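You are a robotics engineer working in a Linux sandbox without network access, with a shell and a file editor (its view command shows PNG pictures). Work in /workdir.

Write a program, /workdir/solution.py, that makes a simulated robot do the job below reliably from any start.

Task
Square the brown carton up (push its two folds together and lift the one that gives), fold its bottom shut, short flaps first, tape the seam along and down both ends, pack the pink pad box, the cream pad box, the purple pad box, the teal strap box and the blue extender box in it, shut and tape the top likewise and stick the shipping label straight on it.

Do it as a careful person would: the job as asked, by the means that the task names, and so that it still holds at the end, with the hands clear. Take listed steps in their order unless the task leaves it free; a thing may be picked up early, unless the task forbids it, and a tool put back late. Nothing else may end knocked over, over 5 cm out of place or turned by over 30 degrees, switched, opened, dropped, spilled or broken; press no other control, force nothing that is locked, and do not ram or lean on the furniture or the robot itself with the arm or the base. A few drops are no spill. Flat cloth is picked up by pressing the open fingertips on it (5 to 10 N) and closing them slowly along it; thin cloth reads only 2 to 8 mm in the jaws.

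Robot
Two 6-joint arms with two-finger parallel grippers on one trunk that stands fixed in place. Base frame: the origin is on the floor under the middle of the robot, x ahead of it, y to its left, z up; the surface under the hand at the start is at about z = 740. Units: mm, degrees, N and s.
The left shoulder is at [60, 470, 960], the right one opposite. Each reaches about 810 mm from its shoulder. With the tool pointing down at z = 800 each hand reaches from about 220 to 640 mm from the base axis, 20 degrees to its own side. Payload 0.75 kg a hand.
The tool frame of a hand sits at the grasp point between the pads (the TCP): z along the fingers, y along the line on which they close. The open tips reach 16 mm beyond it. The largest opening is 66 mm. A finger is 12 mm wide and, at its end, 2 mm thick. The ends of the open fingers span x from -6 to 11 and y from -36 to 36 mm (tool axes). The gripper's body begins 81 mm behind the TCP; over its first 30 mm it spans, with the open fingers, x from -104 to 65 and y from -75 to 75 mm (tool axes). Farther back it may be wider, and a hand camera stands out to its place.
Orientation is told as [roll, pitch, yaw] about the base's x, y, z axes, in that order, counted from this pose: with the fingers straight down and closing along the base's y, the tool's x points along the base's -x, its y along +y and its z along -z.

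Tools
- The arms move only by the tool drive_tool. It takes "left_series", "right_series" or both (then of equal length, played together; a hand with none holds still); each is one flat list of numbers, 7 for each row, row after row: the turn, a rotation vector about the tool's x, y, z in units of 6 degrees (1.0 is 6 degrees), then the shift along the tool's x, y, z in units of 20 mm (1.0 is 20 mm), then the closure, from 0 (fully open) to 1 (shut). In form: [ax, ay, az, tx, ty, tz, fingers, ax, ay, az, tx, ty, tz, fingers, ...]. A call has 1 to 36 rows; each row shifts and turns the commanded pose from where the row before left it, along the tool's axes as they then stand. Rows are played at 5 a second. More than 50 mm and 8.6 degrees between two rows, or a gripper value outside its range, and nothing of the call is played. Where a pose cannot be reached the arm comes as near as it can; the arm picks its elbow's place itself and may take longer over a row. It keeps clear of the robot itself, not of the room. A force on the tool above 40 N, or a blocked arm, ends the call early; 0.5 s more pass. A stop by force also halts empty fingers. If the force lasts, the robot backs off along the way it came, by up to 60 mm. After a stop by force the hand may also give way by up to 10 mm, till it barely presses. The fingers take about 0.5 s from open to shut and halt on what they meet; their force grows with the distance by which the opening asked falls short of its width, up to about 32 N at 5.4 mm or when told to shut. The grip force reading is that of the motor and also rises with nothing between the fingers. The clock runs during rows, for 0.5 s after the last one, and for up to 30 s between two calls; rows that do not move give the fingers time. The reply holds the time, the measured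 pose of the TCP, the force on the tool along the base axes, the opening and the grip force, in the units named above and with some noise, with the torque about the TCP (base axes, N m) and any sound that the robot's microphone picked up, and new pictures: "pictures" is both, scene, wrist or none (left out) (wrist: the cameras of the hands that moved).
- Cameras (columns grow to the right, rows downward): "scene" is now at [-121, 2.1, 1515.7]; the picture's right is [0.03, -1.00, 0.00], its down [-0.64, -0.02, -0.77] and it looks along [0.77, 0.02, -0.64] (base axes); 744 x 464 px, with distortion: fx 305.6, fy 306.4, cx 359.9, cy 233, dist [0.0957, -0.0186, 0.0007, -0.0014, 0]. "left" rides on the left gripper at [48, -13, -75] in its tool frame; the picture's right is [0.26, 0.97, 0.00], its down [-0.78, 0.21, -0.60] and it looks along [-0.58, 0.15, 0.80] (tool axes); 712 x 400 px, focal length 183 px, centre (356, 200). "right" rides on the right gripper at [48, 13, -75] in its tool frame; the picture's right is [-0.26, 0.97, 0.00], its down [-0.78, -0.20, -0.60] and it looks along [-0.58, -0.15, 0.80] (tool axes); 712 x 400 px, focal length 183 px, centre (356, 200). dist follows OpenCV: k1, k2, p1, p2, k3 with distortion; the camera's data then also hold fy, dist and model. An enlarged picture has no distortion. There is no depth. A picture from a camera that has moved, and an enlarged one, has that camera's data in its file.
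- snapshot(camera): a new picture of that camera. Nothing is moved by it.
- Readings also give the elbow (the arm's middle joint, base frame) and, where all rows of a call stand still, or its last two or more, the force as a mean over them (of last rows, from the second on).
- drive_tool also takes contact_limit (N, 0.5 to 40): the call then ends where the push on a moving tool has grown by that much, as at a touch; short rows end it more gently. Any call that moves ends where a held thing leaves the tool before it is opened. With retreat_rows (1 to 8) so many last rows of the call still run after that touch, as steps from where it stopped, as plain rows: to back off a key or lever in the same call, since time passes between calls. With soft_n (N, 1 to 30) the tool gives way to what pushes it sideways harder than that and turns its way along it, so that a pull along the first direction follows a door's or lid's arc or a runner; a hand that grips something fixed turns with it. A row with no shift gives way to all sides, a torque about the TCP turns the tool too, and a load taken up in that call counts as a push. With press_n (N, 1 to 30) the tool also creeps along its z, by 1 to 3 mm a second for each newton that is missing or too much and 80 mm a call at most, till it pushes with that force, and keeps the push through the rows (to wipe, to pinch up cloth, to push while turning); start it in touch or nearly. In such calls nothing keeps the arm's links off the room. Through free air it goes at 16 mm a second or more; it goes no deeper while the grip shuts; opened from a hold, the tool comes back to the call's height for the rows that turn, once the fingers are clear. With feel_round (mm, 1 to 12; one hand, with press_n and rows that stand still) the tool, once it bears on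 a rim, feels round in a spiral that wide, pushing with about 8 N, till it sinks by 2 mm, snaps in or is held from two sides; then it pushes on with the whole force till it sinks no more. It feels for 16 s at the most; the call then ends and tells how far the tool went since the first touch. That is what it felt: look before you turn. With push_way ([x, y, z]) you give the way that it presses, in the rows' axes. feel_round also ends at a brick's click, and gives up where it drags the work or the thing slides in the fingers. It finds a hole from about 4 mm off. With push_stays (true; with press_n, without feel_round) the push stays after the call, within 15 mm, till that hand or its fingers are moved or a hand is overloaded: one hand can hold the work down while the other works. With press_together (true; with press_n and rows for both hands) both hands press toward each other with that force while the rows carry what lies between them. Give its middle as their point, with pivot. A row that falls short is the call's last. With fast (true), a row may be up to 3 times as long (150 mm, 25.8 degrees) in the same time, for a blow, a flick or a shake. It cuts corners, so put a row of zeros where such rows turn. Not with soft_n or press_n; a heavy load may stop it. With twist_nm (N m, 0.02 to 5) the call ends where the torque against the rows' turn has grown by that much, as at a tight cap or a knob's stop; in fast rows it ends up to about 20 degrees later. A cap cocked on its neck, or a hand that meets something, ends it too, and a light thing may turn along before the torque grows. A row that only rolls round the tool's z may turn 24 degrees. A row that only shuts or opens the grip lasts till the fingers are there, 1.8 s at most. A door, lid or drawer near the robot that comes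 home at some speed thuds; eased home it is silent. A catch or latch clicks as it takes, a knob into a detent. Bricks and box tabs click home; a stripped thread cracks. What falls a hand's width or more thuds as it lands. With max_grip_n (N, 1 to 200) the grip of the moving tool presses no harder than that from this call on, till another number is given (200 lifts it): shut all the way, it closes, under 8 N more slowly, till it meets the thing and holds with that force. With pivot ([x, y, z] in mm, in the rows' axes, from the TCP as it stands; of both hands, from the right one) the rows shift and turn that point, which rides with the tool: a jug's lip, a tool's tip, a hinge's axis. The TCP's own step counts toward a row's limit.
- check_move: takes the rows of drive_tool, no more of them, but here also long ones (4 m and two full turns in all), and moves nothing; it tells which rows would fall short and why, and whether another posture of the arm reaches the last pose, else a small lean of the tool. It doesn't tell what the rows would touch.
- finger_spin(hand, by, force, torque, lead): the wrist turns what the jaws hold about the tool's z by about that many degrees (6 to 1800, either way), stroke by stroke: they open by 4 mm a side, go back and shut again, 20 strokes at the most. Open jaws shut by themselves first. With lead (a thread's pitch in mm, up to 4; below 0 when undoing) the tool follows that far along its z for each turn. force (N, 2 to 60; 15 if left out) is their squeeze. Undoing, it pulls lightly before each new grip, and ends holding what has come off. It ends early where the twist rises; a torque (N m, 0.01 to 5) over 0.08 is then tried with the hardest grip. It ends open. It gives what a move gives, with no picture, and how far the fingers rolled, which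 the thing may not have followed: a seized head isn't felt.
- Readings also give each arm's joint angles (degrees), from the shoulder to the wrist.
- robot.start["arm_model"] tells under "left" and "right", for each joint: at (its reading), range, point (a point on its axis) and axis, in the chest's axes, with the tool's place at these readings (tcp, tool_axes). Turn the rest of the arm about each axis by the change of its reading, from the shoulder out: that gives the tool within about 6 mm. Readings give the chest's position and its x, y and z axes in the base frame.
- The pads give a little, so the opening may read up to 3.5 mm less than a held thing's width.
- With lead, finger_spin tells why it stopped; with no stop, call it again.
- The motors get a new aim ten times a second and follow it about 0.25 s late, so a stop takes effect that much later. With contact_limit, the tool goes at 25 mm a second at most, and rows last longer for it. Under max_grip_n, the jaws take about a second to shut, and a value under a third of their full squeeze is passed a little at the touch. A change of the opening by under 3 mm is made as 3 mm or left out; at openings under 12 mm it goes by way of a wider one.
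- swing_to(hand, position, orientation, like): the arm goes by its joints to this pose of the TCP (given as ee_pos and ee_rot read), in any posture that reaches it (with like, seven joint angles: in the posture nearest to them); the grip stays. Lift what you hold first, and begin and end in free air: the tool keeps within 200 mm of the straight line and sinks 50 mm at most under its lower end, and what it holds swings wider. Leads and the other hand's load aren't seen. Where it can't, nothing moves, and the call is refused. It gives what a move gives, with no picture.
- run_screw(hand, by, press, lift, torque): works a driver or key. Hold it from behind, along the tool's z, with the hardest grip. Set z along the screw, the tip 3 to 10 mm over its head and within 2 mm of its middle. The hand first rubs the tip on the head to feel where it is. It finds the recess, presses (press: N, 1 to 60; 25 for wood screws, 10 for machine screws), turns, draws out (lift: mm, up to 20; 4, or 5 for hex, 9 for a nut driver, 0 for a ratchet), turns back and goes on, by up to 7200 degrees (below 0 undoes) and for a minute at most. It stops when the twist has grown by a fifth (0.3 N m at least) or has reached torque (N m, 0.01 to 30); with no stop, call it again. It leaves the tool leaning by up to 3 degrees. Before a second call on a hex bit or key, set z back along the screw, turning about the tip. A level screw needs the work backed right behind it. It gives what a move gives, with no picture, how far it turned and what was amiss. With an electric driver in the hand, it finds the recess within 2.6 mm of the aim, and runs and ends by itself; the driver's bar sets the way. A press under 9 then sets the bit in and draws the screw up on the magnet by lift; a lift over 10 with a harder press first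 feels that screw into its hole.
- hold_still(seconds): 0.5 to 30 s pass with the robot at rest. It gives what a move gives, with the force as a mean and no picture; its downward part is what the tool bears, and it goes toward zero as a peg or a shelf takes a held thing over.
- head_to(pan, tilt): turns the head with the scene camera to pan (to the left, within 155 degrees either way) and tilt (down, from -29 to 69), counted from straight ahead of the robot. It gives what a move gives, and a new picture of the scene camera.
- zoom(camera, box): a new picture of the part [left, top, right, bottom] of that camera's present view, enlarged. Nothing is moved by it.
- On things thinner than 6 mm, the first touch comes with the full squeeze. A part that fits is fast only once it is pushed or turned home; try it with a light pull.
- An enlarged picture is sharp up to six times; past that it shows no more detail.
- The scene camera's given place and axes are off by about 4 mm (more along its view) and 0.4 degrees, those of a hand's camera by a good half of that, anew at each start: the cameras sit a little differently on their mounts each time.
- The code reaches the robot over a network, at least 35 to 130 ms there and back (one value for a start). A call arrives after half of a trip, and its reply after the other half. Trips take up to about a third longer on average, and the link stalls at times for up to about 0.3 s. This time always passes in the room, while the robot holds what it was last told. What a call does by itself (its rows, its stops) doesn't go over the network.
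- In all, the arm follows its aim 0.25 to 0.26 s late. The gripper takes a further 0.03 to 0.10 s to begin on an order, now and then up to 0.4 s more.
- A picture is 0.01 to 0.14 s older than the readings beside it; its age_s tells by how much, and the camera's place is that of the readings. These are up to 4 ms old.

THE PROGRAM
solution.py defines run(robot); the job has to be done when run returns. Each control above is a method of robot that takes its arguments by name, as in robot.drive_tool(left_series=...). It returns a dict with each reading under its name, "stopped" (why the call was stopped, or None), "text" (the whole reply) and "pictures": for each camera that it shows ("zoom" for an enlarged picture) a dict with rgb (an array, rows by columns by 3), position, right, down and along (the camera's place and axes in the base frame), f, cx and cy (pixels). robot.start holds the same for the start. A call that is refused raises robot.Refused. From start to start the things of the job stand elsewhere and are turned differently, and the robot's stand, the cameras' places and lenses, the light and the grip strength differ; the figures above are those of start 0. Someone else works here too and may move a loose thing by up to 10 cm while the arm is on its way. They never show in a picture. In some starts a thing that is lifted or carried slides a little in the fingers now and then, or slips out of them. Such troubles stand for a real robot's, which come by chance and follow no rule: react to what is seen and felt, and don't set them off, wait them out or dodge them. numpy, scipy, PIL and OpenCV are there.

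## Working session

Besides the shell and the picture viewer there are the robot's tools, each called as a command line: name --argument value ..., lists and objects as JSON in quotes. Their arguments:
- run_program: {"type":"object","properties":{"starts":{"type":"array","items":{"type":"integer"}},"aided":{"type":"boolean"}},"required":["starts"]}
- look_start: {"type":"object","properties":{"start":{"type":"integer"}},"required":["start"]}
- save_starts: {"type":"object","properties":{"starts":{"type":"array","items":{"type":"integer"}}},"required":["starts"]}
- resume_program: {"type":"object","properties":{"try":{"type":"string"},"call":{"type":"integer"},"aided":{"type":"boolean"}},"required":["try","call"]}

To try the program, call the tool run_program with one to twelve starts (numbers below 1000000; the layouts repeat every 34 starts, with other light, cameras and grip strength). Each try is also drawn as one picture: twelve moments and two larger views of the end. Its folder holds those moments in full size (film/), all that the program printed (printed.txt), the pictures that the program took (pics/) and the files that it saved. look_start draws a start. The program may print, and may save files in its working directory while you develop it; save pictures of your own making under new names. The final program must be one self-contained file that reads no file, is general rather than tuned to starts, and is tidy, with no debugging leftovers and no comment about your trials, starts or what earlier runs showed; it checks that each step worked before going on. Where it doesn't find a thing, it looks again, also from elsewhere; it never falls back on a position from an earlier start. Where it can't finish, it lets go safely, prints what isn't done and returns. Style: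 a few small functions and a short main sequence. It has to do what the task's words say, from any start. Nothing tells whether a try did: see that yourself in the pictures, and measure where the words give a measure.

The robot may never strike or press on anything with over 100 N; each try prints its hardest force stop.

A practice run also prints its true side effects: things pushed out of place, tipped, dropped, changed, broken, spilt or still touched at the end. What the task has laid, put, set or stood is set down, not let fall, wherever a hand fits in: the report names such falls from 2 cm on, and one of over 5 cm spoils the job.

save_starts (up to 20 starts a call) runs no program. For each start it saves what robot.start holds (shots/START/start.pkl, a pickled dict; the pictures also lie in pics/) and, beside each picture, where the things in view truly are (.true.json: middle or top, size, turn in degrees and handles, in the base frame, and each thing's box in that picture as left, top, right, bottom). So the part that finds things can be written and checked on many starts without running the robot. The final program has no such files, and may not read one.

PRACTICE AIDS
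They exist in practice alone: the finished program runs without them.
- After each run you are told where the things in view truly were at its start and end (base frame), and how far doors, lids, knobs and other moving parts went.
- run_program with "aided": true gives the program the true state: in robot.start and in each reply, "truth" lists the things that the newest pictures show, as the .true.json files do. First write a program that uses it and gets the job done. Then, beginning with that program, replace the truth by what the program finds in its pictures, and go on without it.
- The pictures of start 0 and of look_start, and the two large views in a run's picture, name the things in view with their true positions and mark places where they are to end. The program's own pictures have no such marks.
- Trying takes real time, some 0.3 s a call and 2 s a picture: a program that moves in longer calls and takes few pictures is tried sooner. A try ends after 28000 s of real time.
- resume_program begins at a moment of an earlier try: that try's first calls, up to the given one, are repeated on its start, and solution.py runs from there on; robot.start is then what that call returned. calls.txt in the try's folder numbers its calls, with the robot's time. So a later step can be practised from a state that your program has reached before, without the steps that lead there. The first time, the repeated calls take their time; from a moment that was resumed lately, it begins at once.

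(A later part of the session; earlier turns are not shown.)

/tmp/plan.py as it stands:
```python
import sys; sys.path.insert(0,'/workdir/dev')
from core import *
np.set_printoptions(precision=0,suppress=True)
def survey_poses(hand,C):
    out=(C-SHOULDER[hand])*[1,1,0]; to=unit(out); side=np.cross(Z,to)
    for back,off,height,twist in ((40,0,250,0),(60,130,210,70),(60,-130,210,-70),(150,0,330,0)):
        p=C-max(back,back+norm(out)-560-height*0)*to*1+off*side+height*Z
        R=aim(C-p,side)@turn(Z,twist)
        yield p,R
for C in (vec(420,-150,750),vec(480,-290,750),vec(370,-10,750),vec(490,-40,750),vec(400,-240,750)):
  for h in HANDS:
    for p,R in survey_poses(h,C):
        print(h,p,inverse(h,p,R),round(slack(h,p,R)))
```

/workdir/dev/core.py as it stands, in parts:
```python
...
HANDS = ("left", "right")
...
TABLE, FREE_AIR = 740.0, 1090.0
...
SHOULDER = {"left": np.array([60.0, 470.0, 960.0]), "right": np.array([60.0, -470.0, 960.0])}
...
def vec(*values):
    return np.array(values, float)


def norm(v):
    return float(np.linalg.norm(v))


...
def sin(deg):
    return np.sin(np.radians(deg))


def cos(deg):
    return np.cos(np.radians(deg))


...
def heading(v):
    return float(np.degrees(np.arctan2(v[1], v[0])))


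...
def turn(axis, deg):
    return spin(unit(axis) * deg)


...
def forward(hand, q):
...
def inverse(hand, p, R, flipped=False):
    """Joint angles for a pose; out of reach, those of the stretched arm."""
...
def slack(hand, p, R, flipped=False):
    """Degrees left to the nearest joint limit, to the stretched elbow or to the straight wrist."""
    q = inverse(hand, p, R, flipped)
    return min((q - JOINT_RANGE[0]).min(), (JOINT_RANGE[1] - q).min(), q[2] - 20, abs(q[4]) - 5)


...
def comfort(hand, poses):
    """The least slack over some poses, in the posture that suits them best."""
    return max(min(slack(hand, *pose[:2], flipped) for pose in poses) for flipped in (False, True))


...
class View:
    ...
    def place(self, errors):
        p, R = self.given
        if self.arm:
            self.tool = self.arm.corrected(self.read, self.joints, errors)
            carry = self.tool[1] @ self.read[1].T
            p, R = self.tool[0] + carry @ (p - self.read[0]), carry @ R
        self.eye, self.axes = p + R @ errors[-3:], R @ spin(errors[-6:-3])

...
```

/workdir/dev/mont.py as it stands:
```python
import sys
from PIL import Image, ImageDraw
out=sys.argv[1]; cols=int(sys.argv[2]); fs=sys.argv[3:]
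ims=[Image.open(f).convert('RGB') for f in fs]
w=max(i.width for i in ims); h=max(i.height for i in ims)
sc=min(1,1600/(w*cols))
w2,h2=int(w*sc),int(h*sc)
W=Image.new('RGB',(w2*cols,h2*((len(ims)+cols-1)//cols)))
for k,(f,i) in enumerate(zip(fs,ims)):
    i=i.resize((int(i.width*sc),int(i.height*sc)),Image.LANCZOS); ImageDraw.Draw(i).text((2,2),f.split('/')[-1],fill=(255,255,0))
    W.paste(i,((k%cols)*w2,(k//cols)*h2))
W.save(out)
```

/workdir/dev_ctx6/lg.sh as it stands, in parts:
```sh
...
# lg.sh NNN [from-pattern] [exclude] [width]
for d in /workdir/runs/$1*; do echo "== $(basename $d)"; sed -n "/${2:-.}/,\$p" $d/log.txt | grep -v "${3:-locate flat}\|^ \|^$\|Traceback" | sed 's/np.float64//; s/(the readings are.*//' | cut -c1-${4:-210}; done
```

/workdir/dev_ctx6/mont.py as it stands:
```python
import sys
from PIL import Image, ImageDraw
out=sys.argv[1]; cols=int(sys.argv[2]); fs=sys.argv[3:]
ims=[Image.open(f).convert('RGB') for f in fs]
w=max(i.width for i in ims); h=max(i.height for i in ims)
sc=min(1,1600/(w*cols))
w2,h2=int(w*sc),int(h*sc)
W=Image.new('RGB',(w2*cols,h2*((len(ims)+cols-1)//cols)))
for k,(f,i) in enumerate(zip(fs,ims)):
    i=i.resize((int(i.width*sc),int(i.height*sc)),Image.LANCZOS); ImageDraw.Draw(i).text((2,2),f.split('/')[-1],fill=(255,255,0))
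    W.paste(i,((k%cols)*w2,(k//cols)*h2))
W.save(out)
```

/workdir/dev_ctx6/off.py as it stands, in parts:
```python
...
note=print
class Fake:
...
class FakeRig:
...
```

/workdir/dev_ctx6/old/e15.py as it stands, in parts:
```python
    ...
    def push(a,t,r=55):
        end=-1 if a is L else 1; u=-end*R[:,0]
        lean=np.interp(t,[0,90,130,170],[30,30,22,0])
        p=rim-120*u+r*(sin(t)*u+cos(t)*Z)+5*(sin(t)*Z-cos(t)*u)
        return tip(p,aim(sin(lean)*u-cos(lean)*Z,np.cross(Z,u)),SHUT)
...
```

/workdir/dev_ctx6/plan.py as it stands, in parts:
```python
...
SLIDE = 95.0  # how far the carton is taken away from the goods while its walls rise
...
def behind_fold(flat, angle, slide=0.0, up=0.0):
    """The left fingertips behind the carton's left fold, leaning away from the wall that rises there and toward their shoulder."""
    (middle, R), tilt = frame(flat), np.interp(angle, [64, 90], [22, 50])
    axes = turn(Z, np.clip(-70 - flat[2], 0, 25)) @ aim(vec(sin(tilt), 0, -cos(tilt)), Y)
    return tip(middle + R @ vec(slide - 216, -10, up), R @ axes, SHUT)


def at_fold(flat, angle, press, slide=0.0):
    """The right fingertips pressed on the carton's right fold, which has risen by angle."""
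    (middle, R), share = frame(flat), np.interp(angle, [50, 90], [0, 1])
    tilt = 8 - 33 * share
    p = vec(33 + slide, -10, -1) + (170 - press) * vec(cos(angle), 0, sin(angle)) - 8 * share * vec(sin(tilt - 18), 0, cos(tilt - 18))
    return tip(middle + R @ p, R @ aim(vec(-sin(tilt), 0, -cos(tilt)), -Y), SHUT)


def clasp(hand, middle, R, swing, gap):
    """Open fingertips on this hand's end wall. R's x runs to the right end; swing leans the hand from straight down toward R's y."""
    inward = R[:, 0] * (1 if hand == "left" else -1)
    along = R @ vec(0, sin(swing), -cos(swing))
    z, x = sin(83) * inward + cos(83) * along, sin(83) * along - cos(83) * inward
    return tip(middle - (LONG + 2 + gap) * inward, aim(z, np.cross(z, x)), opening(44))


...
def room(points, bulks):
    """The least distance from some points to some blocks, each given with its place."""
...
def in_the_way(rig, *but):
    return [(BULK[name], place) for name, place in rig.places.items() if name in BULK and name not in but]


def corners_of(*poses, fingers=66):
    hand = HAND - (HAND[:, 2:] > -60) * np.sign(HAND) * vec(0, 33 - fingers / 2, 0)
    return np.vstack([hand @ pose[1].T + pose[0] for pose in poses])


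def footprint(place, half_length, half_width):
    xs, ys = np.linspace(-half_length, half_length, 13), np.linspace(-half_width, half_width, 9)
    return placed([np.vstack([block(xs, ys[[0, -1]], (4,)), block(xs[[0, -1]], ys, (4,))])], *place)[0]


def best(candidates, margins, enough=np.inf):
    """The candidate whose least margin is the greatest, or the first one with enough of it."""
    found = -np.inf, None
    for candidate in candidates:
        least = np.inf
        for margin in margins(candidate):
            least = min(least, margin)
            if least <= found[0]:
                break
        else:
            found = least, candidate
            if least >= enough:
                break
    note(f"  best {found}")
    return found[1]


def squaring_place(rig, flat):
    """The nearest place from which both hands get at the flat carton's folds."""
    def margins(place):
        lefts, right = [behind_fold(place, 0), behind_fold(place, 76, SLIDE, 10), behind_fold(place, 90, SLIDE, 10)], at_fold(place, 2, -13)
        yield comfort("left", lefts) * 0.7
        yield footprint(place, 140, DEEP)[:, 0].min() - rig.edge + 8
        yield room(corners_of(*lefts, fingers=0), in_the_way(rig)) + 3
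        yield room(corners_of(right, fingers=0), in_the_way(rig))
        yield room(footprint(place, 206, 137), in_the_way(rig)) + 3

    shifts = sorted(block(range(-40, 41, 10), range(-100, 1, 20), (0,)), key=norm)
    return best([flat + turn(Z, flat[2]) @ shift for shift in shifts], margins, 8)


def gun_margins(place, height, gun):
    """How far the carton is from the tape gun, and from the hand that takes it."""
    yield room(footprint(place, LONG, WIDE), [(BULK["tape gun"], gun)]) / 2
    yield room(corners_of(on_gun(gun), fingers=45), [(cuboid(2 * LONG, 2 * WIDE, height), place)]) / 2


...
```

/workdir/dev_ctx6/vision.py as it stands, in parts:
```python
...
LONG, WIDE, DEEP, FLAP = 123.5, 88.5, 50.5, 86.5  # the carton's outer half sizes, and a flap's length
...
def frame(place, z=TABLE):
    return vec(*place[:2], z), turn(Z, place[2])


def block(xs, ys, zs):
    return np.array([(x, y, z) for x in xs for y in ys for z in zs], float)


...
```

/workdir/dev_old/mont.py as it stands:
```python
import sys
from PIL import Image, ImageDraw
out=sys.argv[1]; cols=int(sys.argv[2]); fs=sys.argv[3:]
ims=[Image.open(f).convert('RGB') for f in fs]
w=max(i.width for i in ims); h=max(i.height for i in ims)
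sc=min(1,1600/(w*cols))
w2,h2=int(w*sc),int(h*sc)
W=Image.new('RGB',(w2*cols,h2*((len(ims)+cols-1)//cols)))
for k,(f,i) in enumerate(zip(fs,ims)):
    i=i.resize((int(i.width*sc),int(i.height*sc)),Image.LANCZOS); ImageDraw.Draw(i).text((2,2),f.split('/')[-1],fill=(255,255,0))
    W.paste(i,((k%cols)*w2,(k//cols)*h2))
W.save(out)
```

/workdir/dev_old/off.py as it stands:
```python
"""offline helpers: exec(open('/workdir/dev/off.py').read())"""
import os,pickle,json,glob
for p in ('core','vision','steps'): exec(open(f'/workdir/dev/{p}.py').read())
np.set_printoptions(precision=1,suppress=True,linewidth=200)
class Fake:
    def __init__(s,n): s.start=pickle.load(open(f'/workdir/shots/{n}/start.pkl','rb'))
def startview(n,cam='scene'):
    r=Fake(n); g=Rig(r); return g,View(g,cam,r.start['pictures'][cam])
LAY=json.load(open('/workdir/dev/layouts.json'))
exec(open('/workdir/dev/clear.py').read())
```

run_program --starts '[5,32,33,21]' --aided true

```text
start 5: the program ran to its end; ended at 244 s after 153 calls; force stops 0; side effects: order carton back bottom is still touched; order carton front bottom is still touched; picture: runs/061_start5/film.png
truly, at the start (base frame, mm): brown carton middle [427.0, -69.0, 742.0], turned -77.0 degrees; pink pad box middle [396.0, 121.0, 767.0], turned -177.0 degrees; brown carton inside top [383.0, -79.0, 828.0], turned -77.0 degrees; cream pad box middle [541.0, 123.0, 767.0], turned 178.0 degrees; purple pad box middle [350.0, 206.0, 767.0], turned -179.0 degrees; teal strap box middle [473.0, 208.0, 764.0], turned -176.0 degrees; blue extender box middle [584.0, 210.0, 764.0], turned 177.0 degrees; shipping label middle [717.0, -289.0, 815.0], turned -70.0 degrees; goods board middle [465.0, 165.0, 744.0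], turned 91.0 degrees; brown carton back bottom flap middle [372.0, -256.0, 752.0], turned to 0.0 degrees (shut 90.0, open 0.0); brown carton back wall middle [464.0, -235.0, 752.0], turned to 178.0 degrees (shut 90.0, open 0.0); brown carton front bottom flap middle [335.0, -90.0, 742.0], turned to 0.0 degrees (shut 90.0, open 0.0); brown carton left bottom flap middle [331.0, -55.0, 749.0], turned to 0.0 degrees (shut 90.0, open 0.0); brown carton left wall middle [419.0, -35.0, 749.0], turned to 2.0 degrees (shut 90.0, open 0.0); brown carton back top flap middle [555.0, -215.0, 752.0], turned to 0.0 degrees (shut 90.0, open 0.0); brown carton front top flap middle [518.0, -49.0, 742.0], turned to 0.0 degrees (shut 90.0, open 0.0)
truly, at the end (base frame, mm): brown carton middle [258.0, -246.0, 876.0], turned -72.0 degrees; pink pad box middle [396.0, 121.0, 767.0], turned -177.0 degrees; brown carton inside top [340.0, -220.0, 921.0], turned -72.0 degrees; cream pad box middle [541.0, 123.0, 767.0], turned 178.0 degrees; purple pad box middle [350.0, 206.0, 767.0], turned -179.0 degrees; teal strap box middle [473.0, 208.0, 764.0], turned -176.0 degrees; blue extender box middle [584.0, 210.0, 764.0], turned 177.0 degrees; shipping label middle [717.0, -289.0, 815.0], turned -70.0 degrees; brown carton left bottom flap middle [317.0, -145.0, 923.0], turned to 90.0 degrees (shut 90.0, open 0.0); brown carton front bottom flap middle [299.0, -233.0, 927.0], turned to 90.3 degrees (shut 90.0, open 0.0); brown carton left wall middle [304.0, -104.0, 876.0], turned to 89.9 degrees (shut 90.0, open 0.0); brown carton back bottom flap middle [382.0, -207.0, 927.0], turned to 90.3 degrees (shut 90.0, open 0.0); brown carton back wall middle [423.0, -193.0, 876.0], turned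 to 90.1 degrees (shut 90.0, open 0.0); brown carton right bottom flap middle [364.0, -295.0, 923.0], turned to 90.0 degrees (shut 90.0, open 0.0); brown carton left top flap middle [304.0, -104.0, 786.0], turned to 0.0 degrees (shut 90.0, open 0.0); brown carton front top flap middle [260.0, -245.0, 783.0], turned to 3.5 degrees (shut 90.0, open 0.0)
truly, parts that move: brown carton back bottom flap turns from 90 (shut) to 0 (open) degrees: 0 at the start, -1.5 to 90.3 on the way, 90.3 at the end; brown carton back wall turns from 90 (shut) to 0 (open) degrees: 178 at the start, 45 to 178 on the way, 90.1 at the end; brown carton front bottom flap turns from 90 (shut) to 0 (open) degrees: 0 at the start, -1.5 to 90.3 on the way, 90.3 at the end; brown carton left bottom flap turns from 90 (shut) to 0 (open) degrees: 0 at the start, 0 to 93.3 on the way, 90 at the end; brown carton left wall turns from 90 (shut) to 0 (open) degrees: 2 at the start, 2 to 135 on the way, 89.9 at the end; brown carton back top flap turns from 90 (shut) to 0 (open) degrees: 0 at the start, 0 to 0.5 on the way, 0.3 at the end; brown carton front top flap turns from 90 (shut) to 0 (open) degrees: 0 at the start, 0 to 3.5 on the way, 3.5 at the end; brown carton left top flap turns from 90 (shut) to 0 (open) degrees: 0 at the start, 0 to 0 on the way, 0 at the end
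EXC Failed('the carton with its bottom shut was not found')

start 32: the program ran to its end; ended at 76 s after 75 calls; force stops 1, the hardest at 40 N; side effects: order carton is still touched; order carton left is still touched; order carton back is still touched; picture: runs/061_start32/film.png
truly, at the start (base frame, mm): brown carton middle [432.0, -159.0, 742.0], turned -114.0 degrees; pink pad box middle [515.0, 173.0, 767.0], turned 2.0 degrees; brown carton inside top [392.0, -140.0, 828.0], turned -114.0 degrees; cream pad box middle [370.0, 173.0, 767.0], turned -3.0 degrees; purple pad box middle [560.0, 87.0, 767.0], turned 0.0 degrees; teal strap box middle [437.0, 87.0, 764.0], turned 3.0 degrees; blue extender box middle [325.0, 87.0, 764.0], turned -4.0 degrees; shipping label middle [698.0, -383.0, 815.0], turned -75.0 degrees; brown carton back wall middle [362.0, -313.0, 752.0], turned to 178.0 degrees (shut 90.0, open 0.0); brown carton back bottom flap middle [277.0, -275.0, 752.0], turned to 0.0 degrees (shut 90.0, open 0.0); brown carton left wall middle [447.0, -127.0, 749.0], turned to 2.0 degrees (shut 90.0, open 0.0); brown carton back top flap middle [448.0, -352.0, 752.0], turned to 0.0 degrees (shut 90.0, open 0.0); brown carton front bottom flap middle [347.0, -120.0, 742.0], turned to 0.0 degrees (shut 90.0, open 0.0); brown carton left bottom flap middle [365.0, -90.0, 749.0], turned to 0.0 degrees (shut 90.0, open 0.0); brown carton front top flap middle [518.0, -197.0, 742.0], turned to 0.0 degrees (shut 90.0, open 0.0); brown carton left top flap middle [529.0, -164.0, 749.0], turned to 0.0 degrees (shut 90.0, open 0.0)
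truly, at the end (base frame, mm): brown carton middle [406.0, -108.0, 742.0], turned -117.0 degrees; pink pad box middle [522.0, 179.0, 767.0], turned 0.0 degrees; brown carton inside top [366.0, -88.0, 829.0], turned -117.0 degrees; cream pad box middle [377.0, 184.0, 767.0], turned -5.0 degrees; purple pad box middle [563.0, 92.0, 767.0], turned -3.0 degrees; teal strap box middle [440.0, 97.0, 764.0], turned 1.0 degrees; blue extender box middle [329.0, 101.0, 764.0], turned -6.0 degrees; shipping label middle [698.0, -383.0, 815.0], turned -75.0 degrees; brown carton right wall middle [311.0, -291.0, 744.0], turned to 2.0 degrees (shut 90.0, open 0.0); brown carton left wall middle [422.0, -77.0, 749.0], turned to 2.0 degrees (shut 90.0, open 0.0); brown carton right bottom flap middle [232.0, -249.0, 744.0], turned to 0.0 degrees (shut 90.0, open 0.0); brown carton left bottom flap middle [342.0, -36.0, 749.0], turned to -0.0 degrees (shut 90.0, open 0.0); brown carton back wall middle [328.0, -259.0, 751.0], turned to 178.0 degrees (shut 90.0, open 0.0); goods board middle [450.0, 140.0, 744.0], turned -93.0 degrees; brown carton left top flap middle [502.0, -119.0, 749.0], turned to 0.0 degrees (shut 90.0, open 0.0); brown carton right top flap middle [391.0, -332.0, 744.0], turned to -0.0 degrees (shut 90.0, open 0.0)
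truly, parts that move: brown carton back wall turns from 90 (shut) to 0 (open) degrees: 178 at the start, 178 to 178 on the way, 178 at the end; brown carton back bottom flap turns from 90 (shut) to 0 (open) degrees: 0 at the start, 0 to 0 on the way, 0 at the end; brown carton left wall turns from 90 (shut) to 0 (open) degrees: 2 at the start, 2 to 2 on the way, 2 at the end; brown carton back top flap turns from 90 (shut) to 0 (open) degrees: 0 at the start, 0 to 0 on the way, 0 at the end; brown carton front bottom flap turns from 90 (shut) to 0 (open) degrees: 0 at the start, 0 to 0.4 on the way, 0.4 at the end; brown carton left bottom flap turns from 90 (shut) to 0 (open) degrees: 0 at the start, 0 to 0 on the way, -0 at the end; brown carton front top flap turns from 90 (shut) to 0 (open) degrees: 0 at the start, 0 to 0 on the way, 0 at the end; brown carton left top flap turns from 90 (shut) to 0 (open) degrees: 0 at the start, 0 to 0 on the way, 0 at the end
EXC Failed('a move was cut short: stopped in row 2 (right hand): the force on the tool passed its limit at 40 N (the readings are from after the stop); the commanded pose is now the measured one')

start 33: the program ran to its end; ended at 143 s after 102 calls; force stops 0; side effects: none; picture: runs/061_start33/film.png
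truly, at the start (base frame, mm): brown carton middle [470.0, -115.0, 742.0], turned -90.0 degrees; pink pad box middle [466.0, 75.0, 767.0], turned -166.0 degrees; brown carton inside top [425.0, -115.0, 828.0], turned -90.0 degrees; cream pad box middle [608.0, 105.0, 767.0], turned -171.0 degrees; purple pad box middle [405.0, 150.0, 767.0], turned -168.0 degrees; teal strap box middle [525.0, 175.0, 764.0], turned -165.0 degrees; blue extender box middle [634.0, 198.0, 764.0], turned -172.0 degrees; shipping label middle [704.0, -325.0, 815.0], turned -90.0 degrees; goods board middle [526.0, 131.0, 744.0], turned 102.0 degrees; brown carton front bottom flap middle [376.0, -115.0, 742.0], turned to 0.0 degrees (shut 90.0, open 0.0); brown carton left bottom flap middle [380.0, -80.0, 749.0], turned to 0.0 degrees (shut 90.0, open 0.0); brown carton back bottom flap middle [376.0, -285.0, 752.0], turned to 0.0 degrees (shut 90.0, open 0.0); brown carton left wall middle [470.0, -80.0, 749.0], turned to 2.0 degrees (shut 90.0, open 0.0); brown carton back wall middle [470.0, -285.0, 752.0], turned to 178.0 degrees (shut 90.0, open 0.0); brown carton left top flap middle [560.0, -80.0, 749.0], turned to 0.0 degrees (shut 90.0, open 0.0); brown carton front top flap middle [564.0, -115.0, 742.0], turned to 0.0 degrees (shut 90.0, open 0.0)
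truly, at the end (base frame, mm): brown carton middle [327.0, -233.0, 876.0], turned -67.0 degrees; pink pad box middle [471.0, 81.0, 767.0], turned -166.0 degrees; brown carton inside top [407.0, -199.0, 921.0], turned -67.0 degrees; cream pad box middle [609.0, 105.0, 767.0], turned -171.0 degrees; purple pad box middle [405.0, 150.0, 767.0], turned -168.0 degrees; teal strap box middle [525.0, 175.0, 764.0], turned -165.0 degrees; blue extender box middle [635.0, 199.0, 764.0], turned -172.0 degrees; shipping label middle [704.0, -325.0, 815.0], turned -90.0 degrees; brown carton right wall middle [455.0, -312.0, 876.0], turned to 89.7 degrees (shut 90.0, open 0.0); brown carton left wall middle [360.0, -87.0, 876.0], turned to 89.7 degrees (shut 90.0, open 0.0); brown carton left top flap middle [360.0, -87.0, 787.0], turned to 0.0 degrees (shut 90.0, open 0.0); brown carton right top flap middle [454.0, -312.0, 787.0], turned to 0.0 degrees (shut 90.0, open 0.0); brown carton right bottom flap middle [454.0, -312.0, 966.0], turned to -0.0 degrees (shut 90.0, open 0.0); brown carton left bottom flap middle [360.0, -87.0, 966.0], turned to 0.0 degrees (shut 90.0, open 0.0); brown carton back wall middle [487.0, -166.0, 876.0], turned to 90.3 degrees (shut 90.0, open 0.0); brown carton back top flap middle [487.0, -166.0, 783.0], turned to 0.1 degrees (shut 90.0, open 0.0)
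truly, parts that move: brown carton front bottom flap turns from 90 (shut) to 0 (open) degrees: 0 at the start, 0 to 0.2 on the way, 0.2 at the end; brown carton left bottom flap turns from 90 (shut) to 0 (open) degrees: 0 at the start, 0 to 0 on the way, 0 at the end; brown carton back bottom flap turns from 90 (shut) to 0 (open) degrees: 0 at the start, 0 to 0 on the way, 0 at the end; brown carton left wall turns from 90 (shut) to 0 (open) degrees: 2 at the start, 2 to 135 on the way, 89.7 at the end; brown carton back wall turns from 90 (shut) to 0 (open) degrees: 178 at the start, 45 to 178 on the way, 90.3 at the end; brown carton left top flap turns from 90 (shut) to 0 (open) degrees: 0 at the start, 0 to 0 on the way, 0 at the end; brown carton front top flap turns from 90 (shut) to 0 (open) degrees: 0 at the start, 0 to 0.2 on the way, 0.2 at the end; brown carton right bottom flap turns from 90 (shut) to 0 (open) degrees: -0 at the start, -0 to -0 on the way, -0 at the end
EXC Failed('a move was cut short: out of reach')

start 21: the program ran to its end; ended at 149 s after 109 calls; force stops 1, the hardest at 40 N; side effects: order carton right is still touched; order carton left is still touched; picture: runs/061_start21/film.png
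truly, at the start (base frame, mm): pink pad box middle [385.0, 27.0, 767.0], turned 177.0 degrees; brown carton inside top [391.0, -189.0, 828.0], turned -81.0 degrees; cream pad box middle [530.0, 13.0, 767.0], turned 172.0 degrees; purple pad box middle [349.0, 117.0, 767.0], turned 175.0 degrees; teal strap box middle [471.0, 105.0, 764.0], turned 178.0 degrees; blue extender box middle [583.0, 95.0, 764.0], turned 171.0 degrees; shipping label middle [702.0, -352.0, 815.0], turned -114.0 degrees; brown carton left bottom flap middle [341.0, -162.0, 749.0], turned to 0.0 degrees (shut 90.0, open 0.0); brown carton front bottom flap middle [342.0, -197.0, 742.0], turned to 0.0 degrees (shut 90.0, open 0.0); brown carton left wall middle [429.0, -147.0, 749.0], turned to 2.0 degrees (shut 90.0, open 0.0); brown carton back bottom flap middle [369.0, -365.0, 752.0], turned to 0.0 degrees (shut 90.0, open 0.0); brown carton back wall middle [462.0, -350.0, 752.0], turned to 178.0 degrees (shut 90.0, open 0.0); brown carton left top flap middle [518.0, -133.0, 749.0], turned to 0.0 degrees (shut 90.0, open 0.0); brown carton front top flap middle [528.0, -167.0, 742.0], turned to 0.0 degrees (shut 90.0, open 0.0); brown carton back top flap middle [554.0, -335.0, 752.0], turned to 0.0 degrees (shut 90.0, open 0.0); goods board middle [459.0, 63.0, 744.0], turned 85.0 degrees
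truly, at the end (base frame, mm): brown carton middle [394.0, -249.0, 743.0], turned -84.0 degrees; pink pad box middle [385.0, 27.0, 767.0], turned 177.0 degrees; cream pad box middle [530.0, 13.0, 767.0], turned 172.0 degrees; purple pad box middle [349.0, 117.0, 767.0], turned 175.0 degrees; teal strap box middle [471.0, 105.0, 764.0], turned 178.0 degrees; blue extender box middle [583.0, 95.0, 764.0], turned 171.0 degrees; shipping label middle [702.0, -352.0, 815.0], turned -114.0 degrees; brown carton right wall middle [407.0, -370.0, 831.0], turned to 89.2 degrees (shut 90.0, open 0.0); brown carton left wall middle [380.0, -128.0, 829.0], turned to 89.2 degrees (shut 90.0, open 0.0); brown carton right top flap middle [497.0, -360.0, 831.0], turned to -0.0 degrees (shut 90.0, open 0.0); brown carton right bottom flap middle [318.0, -380.0, 831.0], turned to -0.0 degrees (shut 90.0, open 0.0); brown carton left bottom flap middle [291.0, -138.0, 829.0], turned to 0.0 degrees (shut 90.0, open 0.0); brown carton left top flap middle [470.0, -118.0, 829.0], turned to 0.0 degrees (shut 90.0, open 0.0); brown carton back wall middle [394.0, -249.0, 916.0], turned to 90.8 degrees (shut 90.0, open 0.0); brown carton back bottom flap middle [301.0, -259.0, 916.0], turned to 0.0 degrees (shut 90.0, open 0.0); brown carton back top flap middle [487.0, -239.0, 916.0], turned to 0.0 degrees (shut 90.0, open 0.0)
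truly, parts that move: brown carton left bottom flap turns from 90 (shut) to 0 (open) degrees: 0 at the start, 0 to 0 on the way, 0 at the end; brown carton front bottom flap turns from 90 (shut) to 0 (open) degrees: 0 at the start, 0 to 0.1 on the way, 0.1 at the end; brown carton left wall turns from 90 (shut) to 0 (open) degrees: 2 at the start, 2 to 135 on the way, 89.2 at the end; brown carton back bottom flap turns from 90 (shut) to 0 (open) degrees: 0 at the start, 0 to 0 on the way, 0 at the end; brown carton back wall turns from 90 (shut) to 0 (open) degrees: 178 at the start, 45 to 178 on the way, 90.8 at the end; brown carton left top flap turns from 90 (shut) to 0 (open) degrees: 0 at the start, 0 to 0 on the way, 0 at the end; brown carton front top flap turns from 90 (shut) to 0 (open) degrees: 0 at the start, 0 to 0.4 on the way, 0.4 at the end; brown carton back top flap turns from 90 (shut) to 0 (open) degrees: 0 at the start, 0 to 0 on the way, 0 at the end
EXC Failed('a move was cut short: stopped in row 7 (left hand): the force on the tool passed its limit at 40 N (the readings are from after the stop); the commanded pose is now the measured one')
```

```bash
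cd /workdir && for s in 5 32 33 21; do echo == $s; grep -v "^ \|^$\|Traceback" runs/061_start$s/log.txt | tail -9 | sed 's/np.float64//; s/(the readings are.*//' | cut -c1-260; done
```

```text
== 5
[136]   far C [258.0, -246.0, 876.0] -72.0 tilt 90 back.b=90 back.wall=90 front.b=51 left.b=90 left.wall=90 right.b=90 right.wall=90
[141]   locate carton with its bottom ajar scene [ 343.  -221.4  -71.6] score 0.75 match 0.57
[144]   round C [258.0, -246.0, 876.0] -72.0 tilt 90 back.b=90 back.wall=90 front.b=26 left.b=90 left.wall=90 right.b=90
[150] held C [258.0, -246.0, 876.0] -72.0 tilt 90 back.b=90 back.wall=90 front.b=90 front.t=4 left.b=90 left.wall=90 right.b=90 L p[ 319.6 -156.   939.6] e[ 5.5 -4.1 42.1] er[-3.  -3.1 -0.1] F[-1.  3. 19.] w65.9 R p[ 220.3 -399.4 1100.8] e[0.3 0.6 0.8] er[ 0.2
[151]   locate carton with its bottom shut scene [ 339.3 -233.2  -62.5] score 0.71 match 0.24
[152]   locate carton with its bottom shut scene [ 339.1 -233.5  -62.3] score 0.72 match 0.24
<run_path>.Failed: the carton with its bottom shut was not found
[152] at exc L p[ 319.6 -156.   939.6] e[ 5.5 -4.1 42.1] er[-3.  -3.1 -0.1] F[-1.  3. 19.] w65.9 R p[ 220.3 -399.4 1100.8] e[0.3 0.6 0.8] er[ 0.2 -0.3  0.2] F[8. 4. 6.] w0.0
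[152] C [258.0, -246.0, 876.0] -72.0 tilt 90 back.b=90 back.wall=90 front.b=90 front.t=4 left.b=90 left.wall=90 right.b=90
== 32
[49]   best ((8.908284155198002), array([ 345.6, -209. , -114.3]))
[52]   locate flat carton scene [ 400.3 -233.8 -114.3] score 0.84 match 0.77
[57]   locate flat carton scene [ 350.9 -205.3 -115.3] score 0.86 match 0.66
[63]   locate flat carton scene [ 350.9 -205.3 -115.3] score 0.82 match 0.60
[74]   ! drive_tool ['stopped in row 2 (right hand): the force on the tool passed its limit at 40 N 
[74] EXC ), step=4)
<run_path>.Failed: a move was cut short: stopped in row 2 (right hand): the force on the tool passed its limit at 40 N 
[74] at exc L p[455.8  14.1 757.1] e[21.6 13.8  6.3] er[-0.1 -1.2  2. ] F[-7.  8.  1.] w0.0 R p[ 258.9 -363.3  763.7] e[0. 0. 0.] er[0. 0. 0.] F[-0.  1. -0.] w0.0
[74] C [406.0, -108.0, 742.0] -117.0 tilt 0 back.wall=178 left.wall=2
== 33
[87]   best ((7.62241363606222), array([ 400., -200.,  -70.]))
[88]   locate lying carton scene [ 446.8 -283.9  -86.3] score 0.83 match 0.73
[97]   locate lying carton scene [ 446.7 -284.3  -86.3] score 0.82 match 0.67
[100]   down C [329.0, -237.0, 878.0] -67.0 tilt 90 back.wall=91 left.wall=89 right.wall=89
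[101]   ! drive_tool ['right hand out of reach, approached as far as the arm can: row 4 (row 4: joint 5 at its end (1 is at the shoulder); short by 7.0 mm and 1.0 degrees)']
[101] EXC n with its bottom open", bottom_up_place(rig), (WIDE, DEEP + FLAP), 55 * Z)
<run_path>.Failed: a move was cut short: out of reach
[101] at exc L p[402.2 -41.3 873.2] e[0. 0. 0.] er[0. 0. 0.] F[  9. -12.  -9.] w43.7 R p[ 515.  -311.7  877.2] e[0. 0. 0.] er[0. 0. 0.] F[-14.   0.   6.] w44.1
[101] C [327.0, -233.0, 876.0] -67.0 tilt 90 back.wall=90 left.wall=90 right.wall=90
== 21
[96] CK sq t=128.1 C [384.0, -247.0, 742.0] -82.0 tilt 0 back.wall=87 right.wall=93
[96]   best ((13.227307696523567), array([ 340., -220.,  -75.]))
[97]   locate lying carton scene [ 390.9 -242.6  -81.1] score 0.86 match 0.67
[106]   locate lying carton scene [ 389.3 -237.1  -81.4] score 0.86 match 0.66
[108]   ! drive_tool ['stopped in row 7 (left hand): the force on the tool passed its limit at 40 N 
[108] EXC ^^^^^^^^^^^^^^^^^^^^^^^^^^^^^^^^^^^^^^^^^^^^^^^^^^^^^^^^^^^^^^^^^^^^^^^^^^^^^^^^^^^^
<run_path>.Failed: a move was cut short: stopped in row 7 (left hand): the force on the tool passed its limit at 40 N 
[108] at exc L p[ 379.5 -107.6  885.8] e[0. 0. 0.] er[0. 0. 0.] F[-0. -1. -0.] w44.1 R p[ 414.9 -386.2  879.6] e[0. 0. 0.] er[0. 0. 0.] F[-2.  1.  1.] w44.3
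[108] C [394.0, -249.0, 743.0] -84.0 tilt 1 back.wall=91 left.wall=89 right.wall=89
```

```bash
cd /workdir && python3 - <<'E'
exec(open('/workdir/dev/off.py').read())
s=Fake(0).start
for h in HANDS: print([j['range'] for j in s['arm_model'][h]['joints']] if 'joints' in s['arm_model'][h] else s['arm_model'][h].keys())
print([round(FakeRig(n).places['flat carton'][2]) for n in range(34)])
E
python3 dev/mont.py view/a.png 2 $(ls runs/061_start5/pics/*.png | tail -3 | head -1) $(ls runs/061_start21/pics/*.png | tail -1)
```

```text
dict_keys(['at', 'range', 'point', 'axis', 'slides', 'tcp', 'tool_axes'])
dict_keys(['at', 'range', 'point', 'axis', 'slides', 'tcp', 'tool_axes'])
[-111, -87, -100, -83, -79, -78, -91, -81, -109, -94, -90, -86, -82, -93, -77, -95, -81, -78, -103, -90, -77, -81, -76, -110, -87, -81, -85, -101, -90, -86, -94, -83, -114, -90]
```

View /workdir/view/a.png

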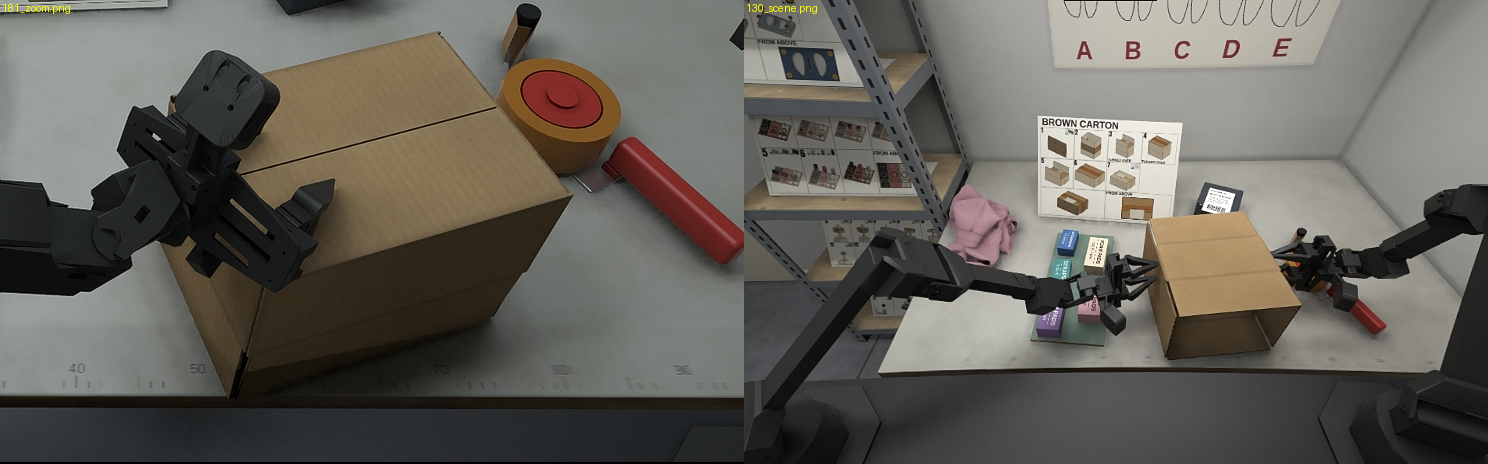

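```bash
cd /workdir && python3 - <<'E'
exec(open('/workdir/dev/off.py').read())
s=Fake(0).start
for h in HANDS: print(np.array(s['arm_model'][h]['range']).tolist())
def path(start,end,heights,touch,hand,al=83):
    for share in np.linspace(0,1,7):
        angle=90*share; height=heights[0]*cos(angle)+heights[1]*sin(angle)+25
        middle,R=frame(start+(end-start)*share,TABLE+height)
        p=clasp(hand,middle+R@turn(X,-angle)@touch,R,90-angle,-12)
        print(hand,round(angle),inverse(hand,*p[:2]),round(slack(hand,*p[:2])),round(slack(hand,*p[:2],True)))
path(vec(390.9,-242.6,-81.1),vec(348,-220,-72),(WIDE,DEEP+FLAP),55*Z,'left')
E
tail -4 runs/061_start21/kp.txt
```

```text
[[-175.0, 175.0], [-104.0, 70.0], [0.0, 0.0], [2.0, 178.0], [-175.0, 175.0], [-105.0, 126.0], [-175.0, 175.0]]
[[-175.0, 175.0], [-104.0, 70.0], [0.0, 0.0], [2.0, 178.0], [-175.0, 175.0], [-105.0, 126.0], [-175.0, 175.0]]
left 0 [ -57.1   46.4   89.4 -156.9   48.2 -105.9] 18 24
left 15 [ -56.9   40.9   91.4 -156.2   42.9 -122.3] 19 29
left 30 [ -56.5   37.1   92.6 -154.9   38.9 -138.9] 20 33
left 45 [ -56.2   35.1   94.  -153.8   36.8 -154.9] 20 32
left 60 [ -56.    34.7   95.7 -153.8   37.  -169.6] 5 32
left 75 [ -56.1   36.    97.8 -155.1   39.5  177.3] -2 34
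left 90 [ -56.5   39.2   99.8 -157.5   43.9  165.4] 10 31
right swing_to -20.899 2.228 106.598 -111.117 -99.252 -65.411 -20.777 2.181 107.412 -111.161 -98.845 -65.372 -12.1 5.5 -2.8 -0.03 -0.07 -0.28
left drive_tool -56.523 45.819 97.06 24.39 -58.094 77.359 -56.418 45.915 98.281 24.467 -57.744 77.376 -5.5 10.2 7.7 0.41 0.11 0.01
right drive_tool -20.648 41.716 108.844 -111.089 -99.54 -64.93 -20.622 41.385 109.537 -111.014 -99.371 -65.008 -10.1 3.3 6.3 -0.04 -0.05 0.01
right drive_tool -20.603 42.034 109.648 -111.289 -98.926 -64.914 -20.618 41.979 109.486 -111.187 -98.773 -65.033 2.8 -2.5 3.7 0.13 0.0 0.07
```

```bash
cd /workdir && cat > dev/kpl.py <<'E'
import sys,numpy as np
exec(open('/workdir/dev/core.py').read())
np.set_printoptions(precision=1,suppress=True,linewidth=200)
L=open(f'/workdir/runs/{sys.argv[1]}/kp.txt').read().split('\n')[:-1]
for i,l in enumerate(L):
    w=l.split(); v=np.array(w[2:],float); p,R=forward(w[0],v[6:12])
    if eval(sys.argv[2]): print(i,w[0][0],p,'q',v[6:12].round(),'dq',v[:6]-v[6:12],'F',v[12:15].round(),round(norm(v[12:15])))
E
for r in 061_start5 061_start33 061_start21 056_start5 ; do echo $r; python3 dev/kpl.py $r "abs(R[2,2])<.2 and p[2]<900 and abs(R[1,2])>.8" | head -8; done
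```

```text
061_start5
73 l [363.1  19.8 879.6] q [-48.  38. 118.  24. -66.  86.] dq [-0.2  0.  -0.5 -0.4 -0.8  0.2] F [-6.  7.  7.] 12
74 r [ 450.2 -320.1  895.4] q [ -7.  40. 111. -93. -94. -60.] dq [-0.1  0.4 -1.  -0.1 -0.4  0.1] F [-11.   1.   5.] 12
75 l [361.4  21.3 875.4] q [-48.  38. 119.  24. -67.  87.] dq [-0.1 -0.3  0.4 -0.1 -0.4 -0.1] F [ 3. -1.  3.] 4
76 r [ 451.1 -322.4  891. ] q [ -8.  41. 111. -93. -95. -59.] dq [-0.3 -0.  -0.8 -0.2 -0.4  0.3] F [-10.   2.   6.] 12
77 l [374.5  -7.5 876.1] q [-50.  41. 112.  22. -62.  86.] dq [-1.  -0.  -1.3 -0.   0.5 -0.4] F [-15.  30.  12.] 35
78 r [ 455.4 -302.9  889.7] q [ -5.  41. 113. -88. -92. -60.] dq [ 2.4 -2.   0.5 -0.2 -0.3 -0.5] F [ 16. -19. -11.] 27
79 l [366.6 -70.8 869. ] q [-56.  43. 100.  21. -45.  -7.] dq [-0.6  0.  -1.3 -0.6 -0.4  0.5] F [-14.  30.  12.] 35
80 r [ 470.7 -353.6  889.6] q [ -10.   45.   95. -107.  -99.   39.] dq [ 2.1 -0.  -0.   0.3  0.2 -0.5] F [ -5. -14.   8.] 17
061_start33
72 l [ 420.5 -122.9  875.8] q [-50.  57.  73.  45. -47.  57.] dq [-0.2 -0.1 -1.2 -0.4 -0.5  0.2] F [-12.  13.   8.] 19
73 r [ 456.5 -450.1  881. ] q [ -25.   45.  101. -108. -101.  -56.] dq [ 0.3  0.1 -1.1  0.3 -0.2  0.4] F [-11.   4.   6.] 13
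74 l [ 420.6 -123.1  872.8] q [-50.  57.  73.  44. -47.  57.] dq [-0.2 -0.2 -1.1 -0.2 -0.3 -0.3] F [-10.  13.   7.] 18
75 l [ 441.7 -149.3  872.6] q [-51.  63.  60.  47. -41.  52.] dq [-1.8 -0.2 -1.1  0.   0.  -0.2] F [-16.  36.   9.] 40
76 r [ 458.1 -425.4  878.2] q [ -22.   44.  105. -104.  -98.  -57.] dq [ 2.  -2.   0.1  0.2 -0.2 -0.1] F [ 14. -22. -11.] 28
77 l [397.8 -61.1 869.4] q [-52.  44.  98.  24. -45. -15.] dq [-0.8  0.2 -1.2 -0.9 -0.4  0.8] F [-14.  26.  12.] 32
78 r [ 520.1 -316.5  877.6] q [  -4.   56.   69. -110. -104.   52.] dq [ 2.7  0.1 -0.5  0.5  0.2 -0.2] F [-10. -16.   7.] 20
79 l [388.1 -45.8 864. ] q [-52.  42. 102.  23. -48. -14.] dq [ 0.9 -6.6  6.2  0.4 -2.5  0.8] F [  9. -12.  -9.] 18
061_start21
78 l [344.6 -85.3 885.8] q [-56.  46.  98.  24. -58.  77.] dq [-0.1 -0.1 -1.2 -0.1 -0.4 -0. ] F [-6. 10.  8.] 14
79 r [ 416.4 -407.3  877.3] q [ -21.   41.  110. -111.  -99.  -65.] dq [-0.   0.3 -0.7 -0.1 -0.2  0.1] F [-10.   3.   6.] 12
80 r [ 416.2 -407.1  872. ] q [ -21.   42.  109. -111.  -99.  -65.] dq [ 0.   0.1  0.2 -0.1 -0.2  0.1] F [ 3. -2.  4.] 5
056_start5
73 l [366.3  29.3 879.8] q [-46.  37. 119.  27. -67.  86.] dq [-0.1  0.2 -1.  -0.6 -0.4  0.2] F [-6.  6.  8.] 12
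74 r [ 455.3 -311.7  893.5] q [ -6.  41. 110. -92. -94. -59.] dq [-0.1 -0.  -0.9  0.2 -0.3  0.2] F [-10.   2.   6.] 12
75 l [368.3  29.7 878.1] q [-46.  38. 119.  26. -67.  86.] dq [-0.1  0.2 -0.8 -0.3 -0.   0.2] F [-6.  6.  6.] 11
76 l [384.2   1.9 876. ] q [-48.  40. 112.  24. -62.  85.] dq [-1.2  0.2 -1.4 -0.1  0.2 -0.4] F [-16.  31.  11.] 37
77 r [ 462.7 -294.5  892.5] q [ -3.  41. 112. -86. -91. -60.] dq [ 2.7 -2.1  0.4 -0.4 -0.2 -0.4] F [ 16. -21. -11.] 28
78 l [372.4 -70.  867.8] q [-54.  43.  99.  27. -45. -11.] dq [-1.1 -0.1 -1.3 -0.7 -0.3  0.3] F [-11.  28.  10.] 32
79 r [ 459.2 -359.4  889.3] q [ -12.   42.  101. -106.  -97.   36.] dq [ 2.5 -0.2 -0.1  0.1  0.  -0.3] F [ -4. -16.   7.] 18
80 l [355.  -35.5 876. ] q [-53.  38. 109.  28. -50.  -9.] dq [ 0.2 -2.6  0.3 -0.2 -0.5  0.2] F [  8. -12. -10.] 18
```

```bash
cd /workdir && python3 - <<'E'
s=open('dev/plan.py').read()
a=s.index('def squaring_place'); b=s.index('def gun_margins')
s=s[:a]+'''def squaring_place(rig, flat):
    """The nearest place from which both hands get at the flat carton's folds, with the left arm stiff against the push."""
    def margins(place):
        lefts, right = [behind_fold(place, 0), behind_fold(place, 76, SLIDE, 10), behind_fold(place, 90, SLIDE, 10)], at_fold(place, 2, -13)
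        yield 50 - heading(lefts[0][0] - SHOULDER["left"]) + place[2]
        yield comfort("left", lefts) * 0.7
        yield footprint(place, 140, DEEP)[:, 0].min() - rig.edge + 8
        yield room(corners_of(*lefts, fingers=0), in_the_way(rig)) + 3
        yield room(corners_of(right, fingers=0), in_the_way(rig))
        yield room(footprint(place, 206, 137), in_the_way(rig)) + 3
        yield room(footprint((flat + place) / 2, 206, 137), in_the_way(rig)) + 10

    shifts = sorted(block(range(-60, 61, 10), range(-100, 1, 20), range(0, 36, 7)), key=lambda shift: norm(shift * vec(1, 1, 3)))
    return best([flat + turn(Z, flat[2]) @ shift for shift in shifts], margins, 8)


'''+s[b:]
open('dev/plan.py','w').write(s)
E
python3 - <<'E'
exec(open('/workdir/dev/off.py').read())
import time
for n in range(34):
    g=FakeRig(n); f=g.places['flat carton']; out=[]; note=lambda s: out.append(s[20:25])
    t=time.time(); p=squaring_place(g,f); print(n,f.round(),(p-f).round(),out[0],round(heading(behind_fold(p,0)[0]-SHOULDER['left'])-p[2]),round(time.time()-t),end=' | ' if n%2==0 else '\n')
E
```

```text
0 [ 390. -129. -111.] [-14. -37.  21.] .4447 36 1 | 1 [410. -60. -87.] [  1. -20.   0.] .9434 42 1
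2 [ 384. -237. -100.] [-73.  44.   0.] .6780 42 1 | 3 [ 484. -170.  -83.] [-42.  15.   0.] .4896 34 0
4 [ 460. -153.  -79.] [-80.  -6.  28.] .8738 -19 1 | 5 [ 446. -153.  -78.] [-57. -22.  28.] .5917 -20 0
6 [ 420. -150.  -91.] [0. 0. 0.] .0117 42 0 | 7 [ 431. -233.  -81.] [-77. -22.  28.] .4648 -22 1
8 [ 454.  -61. -109.] [-16.  16.  28.] .3220 40 0 | 9 [450. -58. -94.] [ 0.  0. 14.] .8068 38 0
10 [ 470. -250.  -90.] [ 0. 60.  0.] .5640 42 1 | 11 [489. -73. -86.] [-59. -14.   0.] .2017 42 0
12 [ 422. -158.  -82.] [0. 0. 0.] .1102 30 0 | 13 [ 442. -172.  -93.] [ 1. 20.  7.] .8243 38 0
14 [416. -77. -77.] [-22.   5.  35.] .2194 -26 0 | 15 [ 449. -295.  -95.] [-15.  61.   7.] .0561 34 1
16 [380. -12. -81.] [-23.  17.   0.] .1340 37 1 | 17 [ 424. -128.  -78.] [-61.  -3.  28.] .4892 -21 1
18 [ 378. -143. -103.] [ -7. -29.  14.] .3239 33 1 | 19 [490. -96. -90.] [  0. -20.   7.] .5027 39 0
20 [ 499. -138.  -77.] [-41.   1.   0.] .2549 27 0 | 21 [ 448. -266.  -81.] [-81.  -2.  28.] .3019 -20 1
22 [ 475. -116.  -76.] [-19.  -5.   0.] .5311 28 0 | 23 [ 442. -130. -110.] [-3. -9. 21.] .0271 42 0
24 [405. -81. -87.] [-1. 20.  0.] .5756 43 1 | 25 [ 418. -109.  -81.] [-5. 30.  0.] .0554 34 1
26 [ 432. -239.  -85.] [-64.  45.  35.] 0.453 -23 1 | 27 [ 455. -215. -101.] [ 2. 10. 14.] .6678 36 1
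28 [420. -50. -90.] [-0. 20.  7.] .6575 42 1 | 29 [ 478. -169.  -86.] [-20.  -1.   0.] .0622 38 0
30 [ 402. -172.  -94.] [ 2. 20.  7.] .5170 36 0 | 31 [434. -98. -83.] [-58. -17.  35.] .0279 -21 1
32 [ 398. -236. -114.] [-73.  33.  14.] .8007 43 0 | 33 [ 470. -200.  -90.] [-20.   0.   7.] .9873 31 0
```

```bash
cd /workdir && python3 - <<'E'
s=open('dev/plan.py').read()
s=s.replace('''    shifts = sorted(block(range(-60, 61, 10), range(-100, 1, 20), range(0, 36, 7)), key=lambda shift: norm(shift * vec(1, 1, 3)))''','''    turns = np.arange(0, max(1, -72 - flat[2]), 7)
    shifts = sorted(block(range(-60, 61, 10), range(-100, 1, 20), turns), key=lambda shift: norm(shift * vec(1, 1, 3)))''')
s=s.replace('''    note(f"  best {found}")''','''    note(f"  best {found[0]:.0f} {found[1]}")''')
open('dev/plan.py','w').write(s)
E
python3 - <<'E'
exec(open('/workdir/dev/off.py').read())
import time
for n in range(34):
    g=FakeRig(n); f=g.places['flat carton']; out=[]; note=lambda s: out.append(s.split()[1])
    t=time.time(); p=squaring_place(g,f); print(n,(p-f).round(),out[0],round(heading(behind_fold(p,0)[0]-SHOULDER['left'])-p[2]),end=' | ' if n%4!=3 else '\n')
E
```

```text
0 [-14. -37.  21.] 7 36 | 1 [  1. -20.   0.] 7 42 | 2 [-73.  44.   0.] 8 42 | 3 [-42.  15.   0.] 8 34
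4 [-43.  12.   0.] 8 26 | 5 [-57. -22.   0.] 7 20 | 6 [0. 0. 0.] 8 42 | 7 [-87.  37.   0.] 5 19
8 [-16.  16.  28.] 8 40 | 9 [ 0.  0. 14.] 9 38 | 10 [ 0. 60.  0.] 8 42 | 11 [-59. -14.   0.] 8 42
12 [0. 0. 0.] 8 30 | 13 [ 1. 20.  7.] 9 38 | 14 [-9. 39.  0.] 6 31 | 15 [-15.  61.   7.] 5 34
16 [-23.  17.   0.] 5 37 | 17 [-6. 29.  0.] 6 28 | 18 [ -7. -29.  14.] 7 33 | 19 [  0. -20.   7.] 10 39
20 [-41.   1.   0.] 8 27 | 21 [-58. -19.   0.] 2 19 | 22 [-19.  -5.   0.] 10 28 | 23 [-3. -9. 21.] 8 42
24 [-1. 20.  0.] 7 43 | 25 [-5. 30.  0.] 5 34 | 26 [-5. 60.  0.] 7 33 | 27 [ 2. 10. 14.] 7 36
28 [-0. 20.  7.] 8 42 | 29 [-20.  -1.   0.] 8 38 | 30 [ 2. 20.  7.] 9 36 | 31 [-20.  -2.   0.] 7 35
32 [-73.  33.  14.] 7 43 | 33 [-20.   0.   7.] 6 31 | 
```

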